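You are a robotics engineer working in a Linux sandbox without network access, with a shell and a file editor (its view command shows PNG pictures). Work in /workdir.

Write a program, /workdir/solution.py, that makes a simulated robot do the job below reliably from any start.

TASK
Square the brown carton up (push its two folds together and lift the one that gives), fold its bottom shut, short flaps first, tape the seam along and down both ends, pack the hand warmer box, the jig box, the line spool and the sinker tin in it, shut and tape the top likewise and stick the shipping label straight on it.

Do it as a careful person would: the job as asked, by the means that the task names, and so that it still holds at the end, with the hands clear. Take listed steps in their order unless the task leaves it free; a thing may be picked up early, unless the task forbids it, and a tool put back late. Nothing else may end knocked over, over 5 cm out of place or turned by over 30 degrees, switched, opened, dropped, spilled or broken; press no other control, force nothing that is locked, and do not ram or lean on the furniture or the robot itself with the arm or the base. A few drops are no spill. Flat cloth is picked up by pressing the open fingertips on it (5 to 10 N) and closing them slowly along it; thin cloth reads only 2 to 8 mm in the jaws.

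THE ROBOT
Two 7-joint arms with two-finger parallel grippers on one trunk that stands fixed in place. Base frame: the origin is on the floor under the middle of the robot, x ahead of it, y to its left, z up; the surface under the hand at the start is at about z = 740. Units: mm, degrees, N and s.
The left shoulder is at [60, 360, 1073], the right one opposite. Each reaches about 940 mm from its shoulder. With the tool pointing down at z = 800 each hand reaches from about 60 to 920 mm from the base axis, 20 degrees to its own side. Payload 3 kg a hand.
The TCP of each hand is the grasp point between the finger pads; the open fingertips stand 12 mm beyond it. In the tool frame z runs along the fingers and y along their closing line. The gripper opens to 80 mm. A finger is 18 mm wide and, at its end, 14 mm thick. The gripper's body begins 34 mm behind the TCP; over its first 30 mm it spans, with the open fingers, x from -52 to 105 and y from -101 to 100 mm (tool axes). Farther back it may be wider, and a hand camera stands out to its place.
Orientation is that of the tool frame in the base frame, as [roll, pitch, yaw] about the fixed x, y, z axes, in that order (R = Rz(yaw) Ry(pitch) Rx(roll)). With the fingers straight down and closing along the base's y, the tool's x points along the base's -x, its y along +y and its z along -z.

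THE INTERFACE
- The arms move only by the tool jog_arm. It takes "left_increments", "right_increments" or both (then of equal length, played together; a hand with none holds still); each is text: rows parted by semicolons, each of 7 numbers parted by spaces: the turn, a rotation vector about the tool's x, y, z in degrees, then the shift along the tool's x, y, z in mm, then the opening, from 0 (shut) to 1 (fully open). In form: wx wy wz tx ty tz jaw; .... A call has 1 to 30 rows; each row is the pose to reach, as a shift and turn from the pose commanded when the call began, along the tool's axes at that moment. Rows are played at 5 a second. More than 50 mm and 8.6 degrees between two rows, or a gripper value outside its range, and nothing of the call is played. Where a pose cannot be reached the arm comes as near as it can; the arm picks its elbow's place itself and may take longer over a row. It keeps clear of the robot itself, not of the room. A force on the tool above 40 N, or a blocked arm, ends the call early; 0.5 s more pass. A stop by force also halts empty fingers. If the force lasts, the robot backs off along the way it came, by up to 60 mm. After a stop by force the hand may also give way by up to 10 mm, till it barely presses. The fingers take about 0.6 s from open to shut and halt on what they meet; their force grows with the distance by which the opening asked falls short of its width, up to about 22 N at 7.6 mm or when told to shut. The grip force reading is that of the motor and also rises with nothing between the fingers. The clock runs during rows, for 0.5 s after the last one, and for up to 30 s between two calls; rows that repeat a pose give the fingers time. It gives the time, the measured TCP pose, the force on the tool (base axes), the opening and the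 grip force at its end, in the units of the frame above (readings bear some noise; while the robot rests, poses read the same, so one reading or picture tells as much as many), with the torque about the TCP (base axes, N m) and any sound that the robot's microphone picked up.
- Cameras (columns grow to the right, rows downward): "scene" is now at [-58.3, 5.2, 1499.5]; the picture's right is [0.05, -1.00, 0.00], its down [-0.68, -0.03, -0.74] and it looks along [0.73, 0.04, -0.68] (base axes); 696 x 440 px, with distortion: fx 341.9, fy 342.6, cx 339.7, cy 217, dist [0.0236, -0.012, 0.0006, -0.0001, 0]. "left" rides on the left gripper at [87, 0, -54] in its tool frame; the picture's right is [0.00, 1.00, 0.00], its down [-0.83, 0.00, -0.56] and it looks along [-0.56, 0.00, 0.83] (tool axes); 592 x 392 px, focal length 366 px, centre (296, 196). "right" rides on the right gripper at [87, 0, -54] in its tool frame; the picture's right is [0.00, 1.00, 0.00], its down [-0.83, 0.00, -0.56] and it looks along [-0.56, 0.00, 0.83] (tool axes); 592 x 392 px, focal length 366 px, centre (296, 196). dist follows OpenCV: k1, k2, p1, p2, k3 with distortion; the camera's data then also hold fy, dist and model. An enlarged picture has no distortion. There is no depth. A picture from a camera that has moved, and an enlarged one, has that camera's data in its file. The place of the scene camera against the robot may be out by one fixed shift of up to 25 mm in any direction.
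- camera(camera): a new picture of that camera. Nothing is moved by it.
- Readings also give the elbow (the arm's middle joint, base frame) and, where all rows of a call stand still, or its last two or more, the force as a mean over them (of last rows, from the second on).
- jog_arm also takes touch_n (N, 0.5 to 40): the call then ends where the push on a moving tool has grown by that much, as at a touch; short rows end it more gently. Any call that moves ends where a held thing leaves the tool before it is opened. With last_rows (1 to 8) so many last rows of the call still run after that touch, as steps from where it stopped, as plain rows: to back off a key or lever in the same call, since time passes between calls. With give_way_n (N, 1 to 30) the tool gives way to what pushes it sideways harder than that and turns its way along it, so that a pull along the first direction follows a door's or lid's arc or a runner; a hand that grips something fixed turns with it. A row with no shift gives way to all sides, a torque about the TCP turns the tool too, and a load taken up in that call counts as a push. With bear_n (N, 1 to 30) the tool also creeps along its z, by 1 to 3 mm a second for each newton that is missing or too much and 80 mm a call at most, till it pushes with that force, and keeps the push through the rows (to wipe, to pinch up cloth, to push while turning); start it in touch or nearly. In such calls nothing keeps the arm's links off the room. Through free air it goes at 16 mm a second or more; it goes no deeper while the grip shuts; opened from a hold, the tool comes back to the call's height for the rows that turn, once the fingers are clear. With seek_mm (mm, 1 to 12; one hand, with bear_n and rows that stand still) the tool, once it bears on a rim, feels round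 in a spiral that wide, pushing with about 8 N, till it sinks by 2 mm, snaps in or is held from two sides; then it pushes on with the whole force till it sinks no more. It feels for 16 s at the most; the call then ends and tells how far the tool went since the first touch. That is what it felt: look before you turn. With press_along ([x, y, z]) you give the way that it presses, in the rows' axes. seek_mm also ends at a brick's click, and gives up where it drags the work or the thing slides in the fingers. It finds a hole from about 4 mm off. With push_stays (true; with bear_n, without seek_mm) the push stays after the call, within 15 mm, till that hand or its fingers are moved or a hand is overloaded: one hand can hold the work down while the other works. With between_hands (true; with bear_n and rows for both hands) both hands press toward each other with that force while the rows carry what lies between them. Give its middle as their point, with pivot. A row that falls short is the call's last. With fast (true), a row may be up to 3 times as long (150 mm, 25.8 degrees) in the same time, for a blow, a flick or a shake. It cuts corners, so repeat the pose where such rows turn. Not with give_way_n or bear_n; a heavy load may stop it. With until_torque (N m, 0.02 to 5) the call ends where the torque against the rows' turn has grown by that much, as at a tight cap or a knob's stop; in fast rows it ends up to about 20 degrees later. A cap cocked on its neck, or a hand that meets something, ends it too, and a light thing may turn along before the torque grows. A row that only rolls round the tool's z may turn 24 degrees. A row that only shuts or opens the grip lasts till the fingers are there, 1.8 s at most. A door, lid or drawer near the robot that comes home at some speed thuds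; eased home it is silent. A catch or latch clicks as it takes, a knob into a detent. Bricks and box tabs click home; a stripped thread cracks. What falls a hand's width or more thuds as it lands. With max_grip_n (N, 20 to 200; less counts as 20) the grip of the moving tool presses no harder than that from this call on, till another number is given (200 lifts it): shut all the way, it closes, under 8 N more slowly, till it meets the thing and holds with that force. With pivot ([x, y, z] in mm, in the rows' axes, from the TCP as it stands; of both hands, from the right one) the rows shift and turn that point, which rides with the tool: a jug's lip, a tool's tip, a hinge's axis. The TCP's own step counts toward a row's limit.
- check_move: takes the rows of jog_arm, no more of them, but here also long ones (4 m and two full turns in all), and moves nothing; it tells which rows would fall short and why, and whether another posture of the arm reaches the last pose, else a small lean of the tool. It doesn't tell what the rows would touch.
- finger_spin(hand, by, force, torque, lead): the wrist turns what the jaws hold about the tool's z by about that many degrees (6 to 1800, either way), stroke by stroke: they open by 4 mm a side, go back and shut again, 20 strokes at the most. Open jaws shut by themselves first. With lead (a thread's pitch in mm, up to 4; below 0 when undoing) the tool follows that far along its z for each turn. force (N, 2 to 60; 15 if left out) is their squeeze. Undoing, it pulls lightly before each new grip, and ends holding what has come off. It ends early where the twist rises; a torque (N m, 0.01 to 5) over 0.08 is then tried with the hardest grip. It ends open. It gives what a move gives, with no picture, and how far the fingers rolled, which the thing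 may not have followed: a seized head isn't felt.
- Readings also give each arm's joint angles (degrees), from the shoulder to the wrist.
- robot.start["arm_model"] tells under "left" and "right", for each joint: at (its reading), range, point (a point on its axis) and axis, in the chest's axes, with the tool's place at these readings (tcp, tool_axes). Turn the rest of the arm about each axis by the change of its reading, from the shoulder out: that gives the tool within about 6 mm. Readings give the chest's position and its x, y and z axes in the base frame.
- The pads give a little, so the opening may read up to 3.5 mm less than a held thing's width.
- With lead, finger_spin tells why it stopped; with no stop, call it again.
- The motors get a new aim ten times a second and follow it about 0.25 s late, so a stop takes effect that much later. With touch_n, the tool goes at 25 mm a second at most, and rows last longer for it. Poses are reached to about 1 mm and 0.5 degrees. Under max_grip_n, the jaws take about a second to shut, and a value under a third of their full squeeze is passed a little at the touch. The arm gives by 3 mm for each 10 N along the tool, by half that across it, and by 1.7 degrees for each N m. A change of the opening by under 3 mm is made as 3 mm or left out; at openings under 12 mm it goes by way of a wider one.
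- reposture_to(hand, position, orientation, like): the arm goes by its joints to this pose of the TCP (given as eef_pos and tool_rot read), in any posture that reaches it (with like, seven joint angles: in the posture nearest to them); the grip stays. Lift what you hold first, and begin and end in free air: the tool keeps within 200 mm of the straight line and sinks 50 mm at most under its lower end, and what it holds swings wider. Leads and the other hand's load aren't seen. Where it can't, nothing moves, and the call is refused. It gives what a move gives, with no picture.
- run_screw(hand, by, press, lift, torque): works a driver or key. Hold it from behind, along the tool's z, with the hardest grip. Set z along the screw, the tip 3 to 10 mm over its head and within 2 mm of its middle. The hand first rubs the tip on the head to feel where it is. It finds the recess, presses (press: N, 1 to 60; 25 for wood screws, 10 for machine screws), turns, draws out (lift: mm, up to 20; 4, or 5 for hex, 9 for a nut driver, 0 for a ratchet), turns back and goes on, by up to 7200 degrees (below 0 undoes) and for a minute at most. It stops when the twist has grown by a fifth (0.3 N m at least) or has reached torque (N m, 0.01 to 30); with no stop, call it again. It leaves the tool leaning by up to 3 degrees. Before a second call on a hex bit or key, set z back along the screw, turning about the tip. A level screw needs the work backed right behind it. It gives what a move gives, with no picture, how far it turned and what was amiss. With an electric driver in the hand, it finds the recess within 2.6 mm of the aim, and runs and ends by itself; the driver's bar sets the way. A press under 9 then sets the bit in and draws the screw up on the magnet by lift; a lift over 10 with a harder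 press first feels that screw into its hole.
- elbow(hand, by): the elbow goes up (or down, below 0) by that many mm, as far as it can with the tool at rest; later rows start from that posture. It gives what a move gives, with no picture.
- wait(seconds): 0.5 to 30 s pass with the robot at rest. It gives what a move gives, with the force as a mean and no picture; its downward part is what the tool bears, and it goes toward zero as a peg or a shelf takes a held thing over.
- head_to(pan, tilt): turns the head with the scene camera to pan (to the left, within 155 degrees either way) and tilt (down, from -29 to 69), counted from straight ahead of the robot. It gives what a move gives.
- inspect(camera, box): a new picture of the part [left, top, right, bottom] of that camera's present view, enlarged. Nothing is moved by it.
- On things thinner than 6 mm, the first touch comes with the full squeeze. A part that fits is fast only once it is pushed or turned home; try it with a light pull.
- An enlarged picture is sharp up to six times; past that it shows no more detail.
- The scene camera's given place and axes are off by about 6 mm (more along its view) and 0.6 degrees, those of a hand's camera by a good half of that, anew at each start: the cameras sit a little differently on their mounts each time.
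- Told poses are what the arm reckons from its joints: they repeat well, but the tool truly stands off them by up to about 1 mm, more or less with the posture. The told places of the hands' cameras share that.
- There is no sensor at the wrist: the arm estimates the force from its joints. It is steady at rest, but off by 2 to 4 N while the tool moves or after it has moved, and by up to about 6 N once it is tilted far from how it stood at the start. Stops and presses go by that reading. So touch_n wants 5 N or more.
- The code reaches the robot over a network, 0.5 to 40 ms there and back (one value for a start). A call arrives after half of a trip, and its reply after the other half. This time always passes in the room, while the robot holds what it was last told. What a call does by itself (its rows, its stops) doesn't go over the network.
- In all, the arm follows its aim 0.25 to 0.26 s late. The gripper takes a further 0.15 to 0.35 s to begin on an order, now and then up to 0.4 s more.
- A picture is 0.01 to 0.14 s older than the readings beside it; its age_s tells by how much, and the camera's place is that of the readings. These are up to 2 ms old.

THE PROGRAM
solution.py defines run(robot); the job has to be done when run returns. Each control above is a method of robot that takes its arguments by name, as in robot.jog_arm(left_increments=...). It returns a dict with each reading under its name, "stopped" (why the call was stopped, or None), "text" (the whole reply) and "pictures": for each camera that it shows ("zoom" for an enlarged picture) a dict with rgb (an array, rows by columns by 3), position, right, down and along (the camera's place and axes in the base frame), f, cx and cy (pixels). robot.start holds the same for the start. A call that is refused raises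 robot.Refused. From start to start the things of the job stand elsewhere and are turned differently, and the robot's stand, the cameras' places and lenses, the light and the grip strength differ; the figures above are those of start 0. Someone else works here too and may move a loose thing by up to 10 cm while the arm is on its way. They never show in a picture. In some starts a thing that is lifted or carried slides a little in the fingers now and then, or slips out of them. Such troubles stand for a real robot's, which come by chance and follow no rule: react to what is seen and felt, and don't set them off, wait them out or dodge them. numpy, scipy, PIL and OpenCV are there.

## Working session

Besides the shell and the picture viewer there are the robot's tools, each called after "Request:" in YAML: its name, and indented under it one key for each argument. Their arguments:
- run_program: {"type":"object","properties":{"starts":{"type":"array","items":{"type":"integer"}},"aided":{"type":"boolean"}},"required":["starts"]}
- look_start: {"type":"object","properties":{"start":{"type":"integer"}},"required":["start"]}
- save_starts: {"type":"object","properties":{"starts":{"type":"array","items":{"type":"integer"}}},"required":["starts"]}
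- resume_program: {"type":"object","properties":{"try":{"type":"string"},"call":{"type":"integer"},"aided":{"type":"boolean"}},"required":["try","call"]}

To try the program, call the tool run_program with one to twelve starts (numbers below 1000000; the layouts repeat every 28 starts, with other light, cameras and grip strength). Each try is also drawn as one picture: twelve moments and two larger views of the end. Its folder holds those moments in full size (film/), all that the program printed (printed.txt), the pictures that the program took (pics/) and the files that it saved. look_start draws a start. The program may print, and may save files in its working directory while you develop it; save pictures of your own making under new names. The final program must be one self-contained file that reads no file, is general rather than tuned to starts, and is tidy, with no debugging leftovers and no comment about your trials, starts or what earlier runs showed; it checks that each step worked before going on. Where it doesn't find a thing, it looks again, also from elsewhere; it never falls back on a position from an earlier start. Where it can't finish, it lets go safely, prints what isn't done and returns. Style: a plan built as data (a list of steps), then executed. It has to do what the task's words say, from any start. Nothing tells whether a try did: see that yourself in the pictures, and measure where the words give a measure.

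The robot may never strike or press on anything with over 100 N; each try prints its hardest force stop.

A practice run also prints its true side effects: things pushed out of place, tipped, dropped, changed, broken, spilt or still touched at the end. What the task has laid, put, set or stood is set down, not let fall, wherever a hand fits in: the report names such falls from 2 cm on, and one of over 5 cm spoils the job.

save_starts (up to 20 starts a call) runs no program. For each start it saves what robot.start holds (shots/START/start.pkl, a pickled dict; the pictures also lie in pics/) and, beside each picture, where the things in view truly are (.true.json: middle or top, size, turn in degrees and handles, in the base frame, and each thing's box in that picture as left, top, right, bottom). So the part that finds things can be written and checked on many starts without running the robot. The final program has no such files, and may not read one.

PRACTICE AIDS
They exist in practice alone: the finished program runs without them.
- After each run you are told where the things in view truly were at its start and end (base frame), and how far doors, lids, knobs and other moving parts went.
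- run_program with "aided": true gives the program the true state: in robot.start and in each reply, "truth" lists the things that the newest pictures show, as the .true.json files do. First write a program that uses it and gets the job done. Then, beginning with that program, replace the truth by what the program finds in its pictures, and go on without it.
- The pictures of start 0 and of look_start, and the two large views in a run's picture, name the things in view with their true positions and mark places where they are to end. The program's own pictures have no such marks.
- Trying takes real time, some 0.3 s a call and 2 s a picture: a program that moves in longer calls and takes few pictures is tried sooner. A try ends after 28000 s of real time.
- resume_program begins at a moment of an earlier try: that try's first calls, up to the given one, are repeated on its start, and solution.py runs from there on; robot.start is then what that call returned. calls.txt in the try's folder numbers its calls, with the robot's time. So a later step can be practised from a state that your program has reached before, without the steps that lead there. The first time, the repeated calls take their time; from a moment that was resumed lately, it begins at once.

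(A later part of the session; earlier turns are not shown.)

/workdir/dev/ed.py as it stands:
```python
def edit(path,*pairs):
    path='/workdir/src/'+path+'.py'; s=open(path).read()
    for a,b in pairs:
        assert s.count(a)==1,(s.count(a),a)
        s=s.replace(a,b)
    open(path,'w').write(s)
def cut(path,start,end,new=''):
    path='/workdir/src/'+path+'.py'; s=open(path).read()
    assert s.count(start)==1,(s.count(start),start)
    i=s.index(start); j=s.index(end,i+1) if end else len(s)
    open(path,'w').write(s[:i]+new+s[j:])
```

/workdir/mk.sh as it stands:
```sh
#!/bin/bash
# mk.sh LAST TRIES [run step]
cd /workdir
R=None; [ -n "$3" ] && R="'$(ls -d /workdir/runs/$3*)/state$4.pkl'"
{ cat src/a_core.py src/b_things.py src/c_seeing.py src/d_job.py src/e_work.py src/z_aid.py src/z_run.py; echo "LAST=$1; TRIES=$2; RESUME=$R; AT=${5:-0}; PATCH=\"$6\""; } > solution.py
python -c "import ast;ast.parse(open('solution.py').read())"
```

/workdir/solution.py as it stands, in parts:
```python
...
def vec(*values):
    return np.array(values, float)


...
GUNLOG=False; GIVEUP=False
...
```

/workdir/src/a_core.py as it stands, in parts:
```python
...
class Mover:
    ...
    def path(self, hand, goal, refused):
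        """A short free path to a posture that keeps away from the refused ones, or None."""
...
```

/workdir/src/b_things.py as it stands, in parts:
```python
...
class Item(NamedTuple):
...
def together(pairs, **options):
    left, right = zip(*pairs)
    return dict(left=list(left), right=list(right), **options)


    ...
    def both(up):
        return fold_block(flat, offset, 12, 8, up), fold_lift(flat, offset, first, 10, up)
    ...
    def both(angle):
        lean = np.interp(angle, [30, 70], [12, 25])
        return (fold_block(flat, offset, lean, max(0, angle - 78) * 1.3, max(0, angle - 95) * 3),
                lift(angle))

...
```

Request:
run_program:
  starts: [158,155,150]

```text
start 158: the program ran to its end; ended at 193 s after 122 calls; force stops 0; side effects: none; picture: runs/117_start158/film.png
truly, at the start (base frame, mm): hand warmer box middle [748.0, 114.0, 757.0], turned -139.0 degrees; brown carton inside top [532.0, -216.0, 818.0], turned -88.0 degrees; jig box middle [548.0, 1.0, 753.0], turned -70.0 degrees; line spool middle [508.0, 196.0, 752.0], turned -27.0 degrees; sinker tin middle [584.0, 105.0, 754.0], turned -165.0 degrees; shipping label middle [770.0, -32.0, 815.0], turned -81.0 degrees; brown carton back bottom flap middle [494.0, -367.0, 751.0], turned to 0.0 degrees (shut 90.0, open 0.0); brown carton back wall middle [582.0, -364.0, 751.0], turned to 178.0 degrees (shut 90.0, open 0.0); brown carton front bottom flap middle [488.0, -218.0, 742.0], turned to 0.0 degrees (shut 90.0, open 0.0); brown carton left bottom flap middle [491.0, -192.0, 748.0], turned to 0.0 degrees (shut 90.0, open 0.0); brown carton left wall middle [576.0, -189.0, 748.0], turned to 2.0 degrees (shut 90.0, open 0.0); brown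 carton back top flap middle [671.0, -361.0, 751.0], turned to 0.0 degrees (shut 90.0, open 0.0); brown carton front top flap middle [666.0, -211.0, 742.0], turned to 0.0 degrees (shut 90.0, open 0.0); brown carton left top flap middle [661.0, -186.0, 748.0], turned to 0.0 degrees (shut 90.0, open 0.0); label feeder middle [796.0, -28.0, 777.0], turned -81.0 degrees; blue tape gun middle [661.0, -571.0, 769.0], turned 15.0 degrees
truly, at the end (base frame, mm): brown carton middle [560.0, -177.0, 742.0], turned -88.0 degrees; hand warmer box middle [748.0, 114.0, 757.0], turned -139.0 degrees; jig box middle [670.0, 234.0, 753.0], turned -89.0 degrees; line spool middle [508.0, 196.0, 752.0], turned -27.0 degrees; sinker tin middle [581.0, 250.0, 754.0], turned -165.0 degrees; shipping label middle [770.0, -32.0, 815.0], turned -81.0 degrees; brown carton back bottom flap middle [471.0, -174.0, 895.0], turned to 0.0 degrees (shut 90.0, open 0.0); brown carton right bottom flap middle [479.0, -279.0, 819.0], turned to 0.0 degrees (shut 90.0, open 0.0); brown carton back wall middle [560.0, -171.0, 895.0], turned to 87.7 degrees (shut 90.0, open 0.0); brown carton right wall middle [563.0, -276.0, 819.0], turned to 92.3 degrees (shut 90.0, open 0.0)
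truly, parts that move: brown carton back bottom flap turns from 90 (shut) to 0 (open) degrees: 0 at the start, 0 to 0 on the way, 0 at the end; brown carton back wall turns from 90 (shut) to 0 (open) degrees: 178 at the start, 45 to 178 on the way, 87.7 at the end; brown carton front bottom flap turns from 90 (shut) to 0 (open) degrees: 0 at the start, 0 to 0.1 on the way, 0.1 at the end; brown carton left bottom flap turns from 90 (shut) to 0 (open) degrees: 0 at the start, 0 to 0 on the way, -0 at the end; brown carton left wall turns from 90 (shut) to 0 (open) degrees: 2 at the start, 2 to 135.1 on the way, 92.3 at the end; brown carton back top flap turns from 90 (shut) to 0 (open) degrees: 0 at the start, 0 to 0 on the way, 0 at the end; brown carton front top flap turns from 90 (shut) to 0 (open) degrees: 0 at the start, 0 to 0.1 on the way, 0.1 at the end; brown carton left top flap turns from 90 (shut) to 0 (open) degrees: 0 at the start, 0 to 0 on the way, -0 at the end
0@0; 1@30 [580. -60.] 118; square the carton up: the hand came down on something beside the jig box
   at #55
2@30;

start 155: the program ran to its end; ended at 187 s after 114 calls; force stops 0; side effects: none; picture: runs/117_start155/film.png
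truly, at the start (base frame, mm): brown carton middle [700.0, -125.0, 742.0], turned -90.0 degrees; hand warmer box middle [614.0, 36.0, 757.0], turned -102.0 degrees; brown carton inside top [655.0, -125.0, 818.0], turned -90.0 degrees; jig box middle [608.0, 190.0, 753.0], turned -160.0 degrees; line spool middle [590.0, 301.0, 752.0], turned -114.0 degrees; sinker tin middle [768.0, 291.0, 754.0], turned 5.0 degrees; shipping label middle [840.0, 55.0, 815.0], turned -66.0 degrees; brown carton back bottom flap middle [611.0, -275.0, 751.0], turned to 0.0 degrees (shut 90.0, open 0.0); brown carton right bottom flap middle [615.0, -300.0, 744.0], turned to -0.0 degrees (shut 90.0, open 0.0); brown carton back wall middle [700.0, -275.0, 751.0], turned to 178.0 degrees (shut 90.0, open 0.0); brown carton front bottom flap middle [611.0, -125.0, 742.0], turned to 0.0 degrees (shut 90.0, open 0.0); brown carton left bottom flap middle [615.0, -100.0, 748.0], turned to 0.0 degrees (shut 90.0, open 0.0); brown carton back top flap middle [789.0, -275.0, 751.0], turned to 0.0 degrees (shut 90.0, open 0.0); brown carton left wall middle [700.0, -100.0, 748.0], turned to 2.0 degrees (shut 90.0, open 0.0); brown carton front top flap middle [789.0, -125.0, 742.0], turned to 0.0 degrees (shut 90.0, open 0.0); brown carton left top flap middle [785.0, -100.0, 748.0], turned to 0.0 degrees (shut 90.0, open 0.0)
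truly, at the end (base frame, mm): brown carton middle [641.0, -146.0, 742.0], turned -90.0 degrees; hand warmer box middle [581.0, 399.0, 757.0], turned -180.0 degrees; jig box middle [685.0, 355.0, 753.0], turned 90.0 degrees; line spool middle [590.0, 301.0, 752.0], turned -114.0 degrees; sinker tin middle [768.0, 291.0, 754.0], turned 5.0 degrees; shipping label middle [840.0, 55.0, 815.0], turned -66.0 degrees; brown carton right bottom flap middle [556.0, -245.0, 819.0], turned to 0.0 degrees (shut 90.0, open 0.0)
truly, parts that move: brown carton back bottom flap turns from 90 (shut) to 0 (open) degrees: 0 at the start, 0 to 0 on the way, 0 at the end; brown carton right bottom flap turns from 90 (shut) to 0 (open) degrees: -0 at the start, -0 to -0 on the way, 0 at the end; brown carton back wall turns from 90 (shut) to 0 (open) degrees: 178 at the start, 45 to 178 on the way, 87.7 at the end; brown carton front bottom flap turns from 90 (shut) to 0 (open) degrees: 0 at the start, 0 to 0.1 on the way, 0.1 at the end; brown carton left bottom flap turns from 90 (shut) to 0 (open) degrees: 0 at the start, 0 to 0 on the way, -0 at the end; brown carton back top flap turns from 90 (shut) to 0 (open) degrees: 0 at the start, 0 to 0 on the way, 0 at the end; brown carton left wall turns from 90 (shut) to 0 (open) degrees: 2 at the start, 2 to 135.1 on the way, 92.3 at the end; brown carton front top flap turns from 90 (shut) to 0 (open) degrees: 0 at the start, 0 to 0.1 on the way, 0.1 at the end
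0@0; 1@31 [630. -60.] 120; 2@31;

start 150: the program ran to its end; ended at 265 s after 163 calls; force stops 0; side effects: none; picture: runs/117_start150/film.png
truly, at the start (base frame, mm): brown carton middle [650.0, -125.0, 742.0], turned -90.0 degrees; hand warmer box middle [586.0, 55.0, 757.0], turned -170.0 degrees; brown carton inside top [605.0, -125.0, 818.0], turned -90.0 degrees; jig box middle [756.0, 296.0, 753.0], turned 80.0 degrees; line spool middle [704.0, 166.0, 752.0], turned 14.0 degrees; sinker tin middle [532.0, 143.0, 754.0], turned 32.0 degrees; shipping label middle [792.0, 116.0, 815.0], turned -82.0 degrees; brown carton back bottom flap middle [561.0, -275.0, 751.0], turned to 0.0 degrees (shut 90.0, open 0.0); brown carton front bottom flap middle [561.0, -125.0, 742.0], turned to 0.0 degrees (shut 90.0, open 0.0); brown carton left bottom flap middle [565.0, -100.0, 748.0], turned to 0.0 degrees (shut 90.0, open 0.0); brown carton back wall middle [650.0, -275.0, 751.0], turned to 178.0 degrees (shut 90.0, open 0.0); brown carton left wall middle [650.0, -100.0, 748.0], turned to 2.0 degrees (shut 90.0, open 0.0); brown carton back top flap middle [739.0, -275.0, 751.0], turned to 0.0 degrees (shut 90.0, open 0.0); brown carton left top flap middle [735.0, -100.0, 748.0], turned to 0.0 degrees (shut 90.0, open 0.0); brown carton front top flap middle [739.0, -125.0, 742.0], turned to 0.0 degrees (shut 90.0, open 0.0); label feeder middle [818.0, 120.0, 777.0], turned -82.0 degrees
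truly, at the end (base frame, mm): brown carton middle [622.0, -158.0, 742.0], turned -90.0 degrees; hand warmer box middle [595.0, 236.0, 757.0], turned 90.0 degrees; jig box middle [756.0, 296.0, 753.0], turned 80.0 degrees; line spool middle [671.0, 328.0, 752.0], turned 92.0 degrees; sinker tin middle [505.0, 190.0, 754.0], turned 27.0 degrees; shipping label middle [792.0, 116.0, 815.0], turned -82.0 degrees; brown carton back bottom flap middle [533.0, -158.0, 895.0], turned to 0.0 degrees (shut 90.0, open 0.0); brown carton right bottom flap middle [536.0, -260.0, 818.0], turned to 0.0 degrees (shut 90.0, open 0.0)
truly, parts that move: brown carton back bottom flap turns from 90 (shut) to 0 (open) degrees: 0 at the start, 0 to 0 on the way, 0 at the end; brown carton front bottom flap turns from 90 (shut) to 0 (open) degrees: 0 at the start, 0 to 0.1 on the way, 0.1 at the end; brown carton left bottom flap turns from 90 (shut) to 0 (open) degrees: 0 at the start, 0 to 0 on the way, -0 at the end; brown carton back wall turns from 90 (shut) to 0 (open) degrees: 178 at the start, 45 to 178 on the way, 90.2 at the end; brown carton left wall turns from 90 (shut) to 0 (open) degrees: 2 at the start, 2 to 135.1 on the way, 89.8 at the end; brown carton back top flap turns from 90 (shut) to 0 (open) degrees: 0 at the start, 0 to 0 on the way, 0 at the end; brown carton left top flap turns from 90 (shut) to 0 (open) degrees: 0 at the start, 0 to 0 on the way, -0 at the end; brown carton front top flap turns from 90 (shut) to 0 (open) degrees: 0 at the start, 0 to 0.1 on the way, 0 at the end
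0@0; 1@32 [590. -60.] 118; square the carton up: the hand came down on something beside the line spool
   at #77
draw [704. 165. 752.] 8 [704. 165. 764.] [30. 52.  0.] 10 18 35
rests 0 13372/0.86/0.00 9042/0.88/0.03 2@32;
```

```bash
cd /workdir && grep -n "" runs/117_start158/log.txt | sed -n '/^[0-9]*:3[0-9] t/,$p' | cut -d: -f2- | grep -v " rep \| ins " | cut -c1-190 | head -75; echo; grep -B12 -A3 TROUBLE runs/117_start150/log.txt | cut -c1-190
```

```text
30 t0 cam {'camera': 'right'} |  | taken
#   C 577 -213 92 1 -1 1 1 -0  
# STEP 1 choose a place to work
# STEP 2 square the carton up
31 t47 jog l4 q-2,-31,-8,132,16,75,-83 | L 466,383,1198 F1,-0,-2 g73 R 609,-553,1076 F0,-1,1 g80 | 
35 t0 cam {'camera': 'left'} |  | taken
36 t54 jog l4 q-8,36,33,118,-33,35,48 | L 584,108,808 F2,1,-1 g73 R 610,-553,1076 F0,-1,2 g80 | 
37 t0 cam {'camera': 'left'} |  | taken
38 t56 jog l1 q-4,41,29,116,-36,32,50 | L 584,108,768 F0,-0,-0 g73 R 610,-553,1076 F-0,-1,2 g80 | 
39 t57 jog l4 q-5,41,29,116,-36,32,50 | L 584,108,768 F0,-0,-0 g48 R 610,-553,1076 F-0,-1,2 g80 | 
40 t59 jog l4 q-8,37,32,118,-35,35,49 | L 584,108,798 F2,-1,-2 g48 R 610,-553,1076 F0,-1,2 g80 | 
41 t60 jog l4 q-14,25,40,119,-24,43,41 | L 585,108,898 F2,1,-2 g48 R 610,-553,1076 F-0,-1,2 g80 | 
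43 t64 jog l4 q-33,35,41,127,-45,33,42 | L 580,250,798 F2,-1,-1 g48 R 609,-553,1076 F-1,-1,2 g80 | 
44 t65 jog l1 q-29,39,37,126,-48,30,45 | L 580,250,767 F3,-1,1 g48 R 610,-553,1076 F-1,-1,2 g80 | 
45 t67 jog l4 q-29,39,37,126,-48,30,45 | L 580,250,766 F3,-2,-0 g73 R 610,-553,1076 F-1,-1,2 g80 | 
46 t68 jog l3 q-33,34,42,128,-43,33,41 | L 580,250,807 F0,1,-1 g73 R 610,-553,1076 F-1,-1,2 g80 | 
47 t69 jog l2 q-45,23,56,130,-30,41,32 | L 580,250,897 F2,1,1 g73 R 610,-553,1076 F-1,-1,2 g80 | 
48 t0 cam {'camera': 'left'} |  | taken
49 t71 jog l4 q-45,23,56,130,-30,41,32 | L 580,250,897 F2,1,1 g73 R 610,-553,1076 F-1,-1,2 g80 | 
52 t0 cam {'camera': 'left'} |  | taken
53 t75 jog l4 q8,38,28,113,-28,37,-16 | L 549,2,806 F0,1,2 g73 R 609,-554,1076 F-1,-0,2 g80 | 
54 t0 cam {'camera': 'left'} |  | taken
55 t77 jog l1 q10,41,26,112,-30,34,-15 | L 550,2,779 F-1,2,1 g73 R 610,-554,1076 F-1,-0,2 g80 | stopped in row 1 (left hand): the force on the tool changed by as much as was asked; the comma
# TROUBLE the hand came down on something beside the jig box
56 t79 jog l9 q3,23,36,113,-17,49,-23 | L 549,2,939 F2,0,-1 g73 R 610,-554,1076 F-1,-0,1 g80 | 
# fit 162017 0.98 0.000
#   C 577 -215 92 0 -1 1 1 -0  
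67 t0 cam {'camera': 'left'} |  | taken
68 t96 jog l4 q1,37,29,115,-30,36,-16 | L 573,55,807 F1,1,1 g73 R 466,-463,1198 F0,-1,1 g80 | 
69 t0 cam {'camera': 'left'} |  | taken
70 t98 jog l1 q4,42,26,113,-33,32,-14 | L 574,55,766 F-0,-0,2 g73 R 466,-463,1198 F0,-1,1 g80 | 
71 t99 jog l4 q4,42,26,113,-33,32,-14 | L 574,55,766 F-1,-0,3 g50 R 466,-463,1198 F0,-1,1 g80 | 
72 t101 jog l4 q2,38,28,115,-30,35,-15 | L 573,56,796 F0,-0,0 g50 R 466,-463,1198 F0,-1,0 g80 | 
73 t103 jog l4 q-3,26,35,116,-22,44,-21 | L 574,54,896 F-1,-1,-2 g50 R 466,-463,1198 F0,-1,1 g80 | 
76 t108 jog l4 q-13,40,25,109,-27,37,-61 | L 670,234,796 F1,-0,-2 g50 R 466,-463,1198 F-0,-1,1 g80 | 
77 t110 jog l1 q-11,44,23,108,-28,35,-60 | L 671,235,766 F1,0,2 g50 R 466,-463,1198 F-0,-1,1 g80 | stopped in row 1 (left hand): the force on the tool changed by as much as was asked; the co
78 t112 jog l4 q-11,44,23,108,-28,35,-60 | L 671,235,766 F1,0,2 g74 R 466,-463,1198 F-0,-1,1 g80 | 
79 t113 jog l3 q-13,39,25,109,-26,38,-62 | L 670,235,806 F1,1,-1 g74 R 466,-463,1198 F-1,-1,1 g80 | 
80 t114 jog l2 q-17,29,30,110,-20,46,-65 | L 670,235,896 F1,-1,2 g74 R 466,-463,1198 F-0,-1,1 g80 | 
81 t0 cam {'camera': 'left'} |  | taken
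87 t120 jog r4 q-35,37,38,127,-47,31,38 | L 670,235,896 F2,1,0 g74 R 580,-290,775 F-1,-1,0 g80 | 
88 t122 jog r7 q-33,38,36,127,-49,30,39 | L 670,235,896 F2,1,-0 g74 R 580,-290,764 F-3,-4,16 g80 | 
89 t124 jog r5 q-29,38,36,128,-49,29,44 | L 670,235,896 F2,1,0 g74 R 566,-252,764 F4,-6,17 g80 | 
90 t125 jog r3 q-31,35,38,130,-47,30,42 | L 670,235,896 F2,1,0 g74 R 563,-251,780 F1,-2,1 g80 | 
91 t126 jog r2 q-41,25,51,133,-34,36,34 | L 670,234,895 F1,1,-0 g74 R 563,-251,859 F0,-1,0 g80 | 
# fit 172959 0.98 0.000
#   C 563 -178 92 0 -1 1 1 -0  
100 t137 jog l4 q-2,-31,-8,132,16,75,-82 r4 q8,-29,-25,128,8,77,-86 | L 466,382,1199 F-0,-2,-1 g60 R 466,-463,1199 F-1,-1,1 g80 | 
106 t145 jog l3 q55,44,-16,106,42,30,-81 r3 q6,27,-10,131,33,27,-36 | L 559,-57,770 F2,1,2 g60 R 570,-401,782 F0,-1,2 g80 | 
108 t146 jog l3 q54,46,-15,105,43,28,-81 r3 q5,29,-9,130,35,26,-37 | L 559,-58,755 F1,1,3 g60 R 571,-401,768 F0,-0,2 g80 | 
109 t148 jog l5 q55,46,-15,104,42,29,-80 | L 559,-65,755 F1,3,4 g60 R 570,-401,768 F0,-0,2 g80 | 
110 t149 jog r7 q6,29,-9,131,35,25,-35 | L 559,-65,755 F2,2,1 g60 R 570,-388,768 F1,-3,1 g80 | stopped in row 5 (right hand): the force on the tool changed by as much as was asked; the comma
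111 t152 jog l9 q55,46,-15,104,42,29,-80 r9 q9,24,-11,132,31,28,-31 | L 560,-60,755 F0,11,2 g60 R 570,-381,800 F3,-13,2 g80 | 
112 t155 jog l16 q38,38,-1,113,58,23,-103 r16 q24,12,-7,132,20,35,-0 | L 557,-27,784 F0,4,-2 g60 R 564,-191,901 F2,-2,4 g80 | 
113 t157 jog l5 q38,10,-11,128,41,37,-93 | L 554,68,956 F1,0,0 g60 R 563,-190,901 F1,0,6 g80 | 
114 t159 jog r6 q29,19,-5,128,18,31,8 | L 554,67,956 F1,1,1 g60 R 565,-122,869 F-0,-10,33 g80 | 
115 t184 wai {'seconds': 25} | L 554,67,956 F1,1,1 g60 R 565,-121,869 F0,-7,33 g80 | 
116 t187 jog r12 q18,2,-10,133,15,46,-4 | L 555,67,956 F1,0,2 g60 R 566,-266,973 F1,-1,1 g80 | 
# fit 190799 0.97 0.002
#   C 559 -176 92 93 0 0 0 1  

66 t97 jog l1 q-26,39,36,123,-45,32,-46 | L 595,235,774 F-1,-1,0 g52 R 660,-541,1076 F2,0,-1 g80 | stopped in row 1 (left hand): the force on the tool changed by as much as was asked; the co
67 t98 jog l4 q-26,39,36,123,-45,32,-46 | L 595,235,774 F-1,-1,0 g76 R 660,-541,1076 F2,0,-1 g80 | 
68 t100 jog l3 q-30,34,41,125,-40,35,-50 | L 595,235,814 F-0,-1,0 g76 R 660,-541,1076 F2,1,-0 g80 | 
69 t101 jog l2 q-39,23,52,126,-27,42,-58 | L 595,234,904 F0,-1,0 g76 R 660,-541,1076 F2,-0,-1 g80 | 
70 t0 cam {'camera': 'left'} |  | taken
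71 t102 jog l4 q-39,23,52,126,-27,42,-58 | L 595,234,904 F-0,-1,0 g76 R 660,-541,1076 F2,-0,-1 g80 | 
72 t104 rep l q-22,30,39,112,-23,47,-10 d1 | L 656,203,903 F-0,1,0 g76 R 660,-542,1076 F2,2,-2 g80 | 
73 t106 rep l q-5,36,26,97,-19,51,37 d0 | L 705,164,894 F-1,-0,0 g76 R 660,-542,1076 F1,1,-2 g80 | 
74 t0 cam {'camera': 'left'} |  | taken
75 t108 jog l4 q-2,45,22,96,-23,43,38 | L 704,164,804 F-2,-0,2 g76 R 660,-542,1076 F1,0,-1 g80 | 
76 t0 cam {'camera': 'left'} |  | taken
77 t110 jog l1 q-1,49,20,95,-24,40,39 | L 705,164,770 F-2,0,1 g76 R 660,-541,1076 F2,0,-1 g80 | stopped in row 1 (left hand): the force on the tool changed by as much as was asked; the comma
# TROUBLE the hand came down on something beside the line spool
78 t113 jog l9 q-4,33,25,97,-16,54,35 | L 704,165,929 F-0,-1,-1 g76 R 660,-541,1076 F2,1,-2 g80 | 
79 t114 rep l q5,10,7,109,-10,60,-0 d0 | L 656,256,1054 F1,-1,-0 g76 R 660,-541,1076 F0,1,-2 g80 | 
80 t116 rep l q15,-13,-11,121,-4,66,-36 d1 | L 569,334,1160 F1,-0,-1 g76 R 660,-541,1076 F1,0,-1 g80 | 
```

```bash
cd /workdir && python - <<'E'
import sys; sys.path.insert(0,'dev')
from ed import edit
edit('b_things',("together([both(0)], step=6),","together([both(0)], step=6, touch=14),"))
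E
cat src/z_aid.py; grep -n "\.rgb" src/[a-e]*.py
```

```text
# ---- development only
class Log:
    STD=('time','left_','right_','left joints','right joints','chest','head pan','stops so far')
    def __init__(s,robot):
        s._r=robot; s.start=robot.start; s.Refused=robot.Refused; s.f=open('log.txt','w'); s.n=0; s.truth={}; s.hist=[]; s.mv={}; s.head=None; s.see(robot.start)
    def see(s,r):
        if 'truth' in r:
            t=r['truth']; t=t['things'] if isinstance(t,dict) else t
            for x in t:
                o=s.mv.setdefault(x['name'],x)
                if 'carton' not in x['name'] and 'centre' in x and x['name'] not in s.held() and (math.dist(o['centre'],x['centre'])>3 or abs(wrap(o['yaw']-x['yaw']))>3): s.mv[x['name']]=x; s.say('MOVED',x['name'],*x['centre'],x['yaw'])
            s.truth.update({x['name']:x for x in t}); s.now={x['name']:x for x in t}; s.hist.append((s.n,s.now))
    def held(s): return [{GUN:'blue tape gun'}.get(n,n) for n in s.job.held.values()] if 'job' in s.__dict__ else []
    def recent(s):
        return {k:v for n,T in s.hist if n>s.n-3 for k,v in T.items()}
    def say(s,*a): s.f.write('# '+' '.join(str(x) for x in a)+'\n'); s.f.flush()
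    def __getattr__(s,k):
        fn=getattr(s._r,k)
        def call(**kw):
            try: r=fn(**kw)
            except s.Refused as e:
                s.say('REFUSED',k,str(e)[:200],np.round(kw.get('like',0))); raise
            s.n+=1; s.see(r)
            if k=='camera' and kw['camera']=='scene': s.head=r['pictures']['scene']
            f=lambda v,k=1:','.join('%.0f'%(x*k) for x in v)
            st=' '.join('%s %s F%s g%.0f'%(h[0].upper(),f(r[h+'_eef_pos']),f(r[h+'_contact_force']),r[h+'_finger_gap']) for h in ('left','right')) if 'left_eef_pos' in r else ''
            ex=''
            if k=='reposture_to': ex='%s q%s d%.0f'%(kw['hand'][0],f(kw['like']),np.abs(vec(*r[kw['hand']+'_joint angles'])-kw['like']).max())
            elif k=='jog_arm': ex=' '.join('%s%d q%s'%(h[0],kw[h+'_increments'].count(';')+1,f(r[h+'_joint angles'])) for h in HANDS if h+'_increments' in kw)
            else: ex=str(kw)
            s.f.write('%d t%.0f %s %s | %s | %s\n'%(s.n,r.get('time',0),k[:3],ex,st,' / '.join(l for l in r['text'].split('\n') if not l.startswith(s.STD))[:260])); s.f.flush()
            return r
        return call
def st(m,tag=''):
    r=m.last; f=lambda v,k=1:','.join('%.0f'%(x*k) for x in v)
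    print(tag,'#%d'%m.robot.n,*['%s %s F%s g%.1f'%(h[0].upper(),f(r[h+'_eef_pos']),f(r[h+'_contact_force']),r[h+'_finger_gap']) for h in HANDS],*[h[7:] for h in m.heard]); m.heard.clear()
def angles(T):
    out=[]
    for k,v in T.items():
        if 'now' in v and abs(v['now'])>1.5 and 'wall' not in k: out.append('%s=%.0f'%(''.join(w[0] for w in k.split()[2:]),v['now']))
    if 'brown carton inside' in T: out.append('in=%d,%d,%d/%d'%(*T['brown carton inside'].get('top'),T['brown carton inside'].get('yaw')))
    return ' '.join(sorted(out))
def dproj(pic,P):
    d=np.asarray(P,float)-vec(*pic['position']); z=d@vec(*pic['along'])
    return pic['cx']+pic['f']*(d@vec(*pic['right']))/z,pic['cy']+pic['f']*(d@vec(*pic['down']))/z
def peek(m,P,half=200):
    if not hasattr(m,'pic0'): m.pic0=m.robot.camera(camera='scene')['pictures']['scene']
    pic=m.pic0; u,v=dproj(pic,P); w=half*pic['f']/np.linalg.norm(P-vec(*pic['position'])); h=w*.64
    m.robot.inspect(camera='scene',box=[int(u-w),int(v-h),int(u+w),int(v+h)]); return m.robot.now
src/c_seeing.py:38:        self.rgb, self.size = rgb, vec(rgb.shape[1], rgb.shape[0])
src/c_seeing.py:93:    before, after = (np.tanh(6 * (view.rgb[..., 0] - view.rgb[..., 2]) / (view.rgb.sum(-1) + 0.12))
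```

```bash
cd /workdir && python - <<'E'
import sys; sys.path.insert(0,'dev')
from ed import edit
edit('z_aid',
("s.head=None; s.see(robot.start)","s.head=None; s.see(robot.start); s.cast(s.start,None)"),
("    def see(s,r):","""    def cast(s,r,cam):
        if not CAST: return
        k=int(abs(s.start['left_eef_pos'][0]*10+s.start['right_eef_pos'][1]*10))%2
        warm,cold=vec(1.28,.98,.84),vec(.80,1,1.17)
        G=dict(scene=warm,right=warm,left=cold) if k else dict(scene=cold,right=cold,left=cold)
        if cam is None and r is s.start: print('cast',k)
        for name,p in (r.get('pictures') or {}).items():
            p['rgb']=np.uint8(np.clip(p['rgb']*G[cam if name=='zoom' else name],0,255))
    def see(s,r):"""),
("s.n+=1; s.see(r)","s.n+=1; s.see(r); s.cast(r,kw.get('camera'))"))
edit('z_run',("GUNLOG=False;","CAST=False; GUNLOG=False;"))
E
./mk.sh 19 8; echo "CAST=True" >> solution.py
```

```text
(no output)
```

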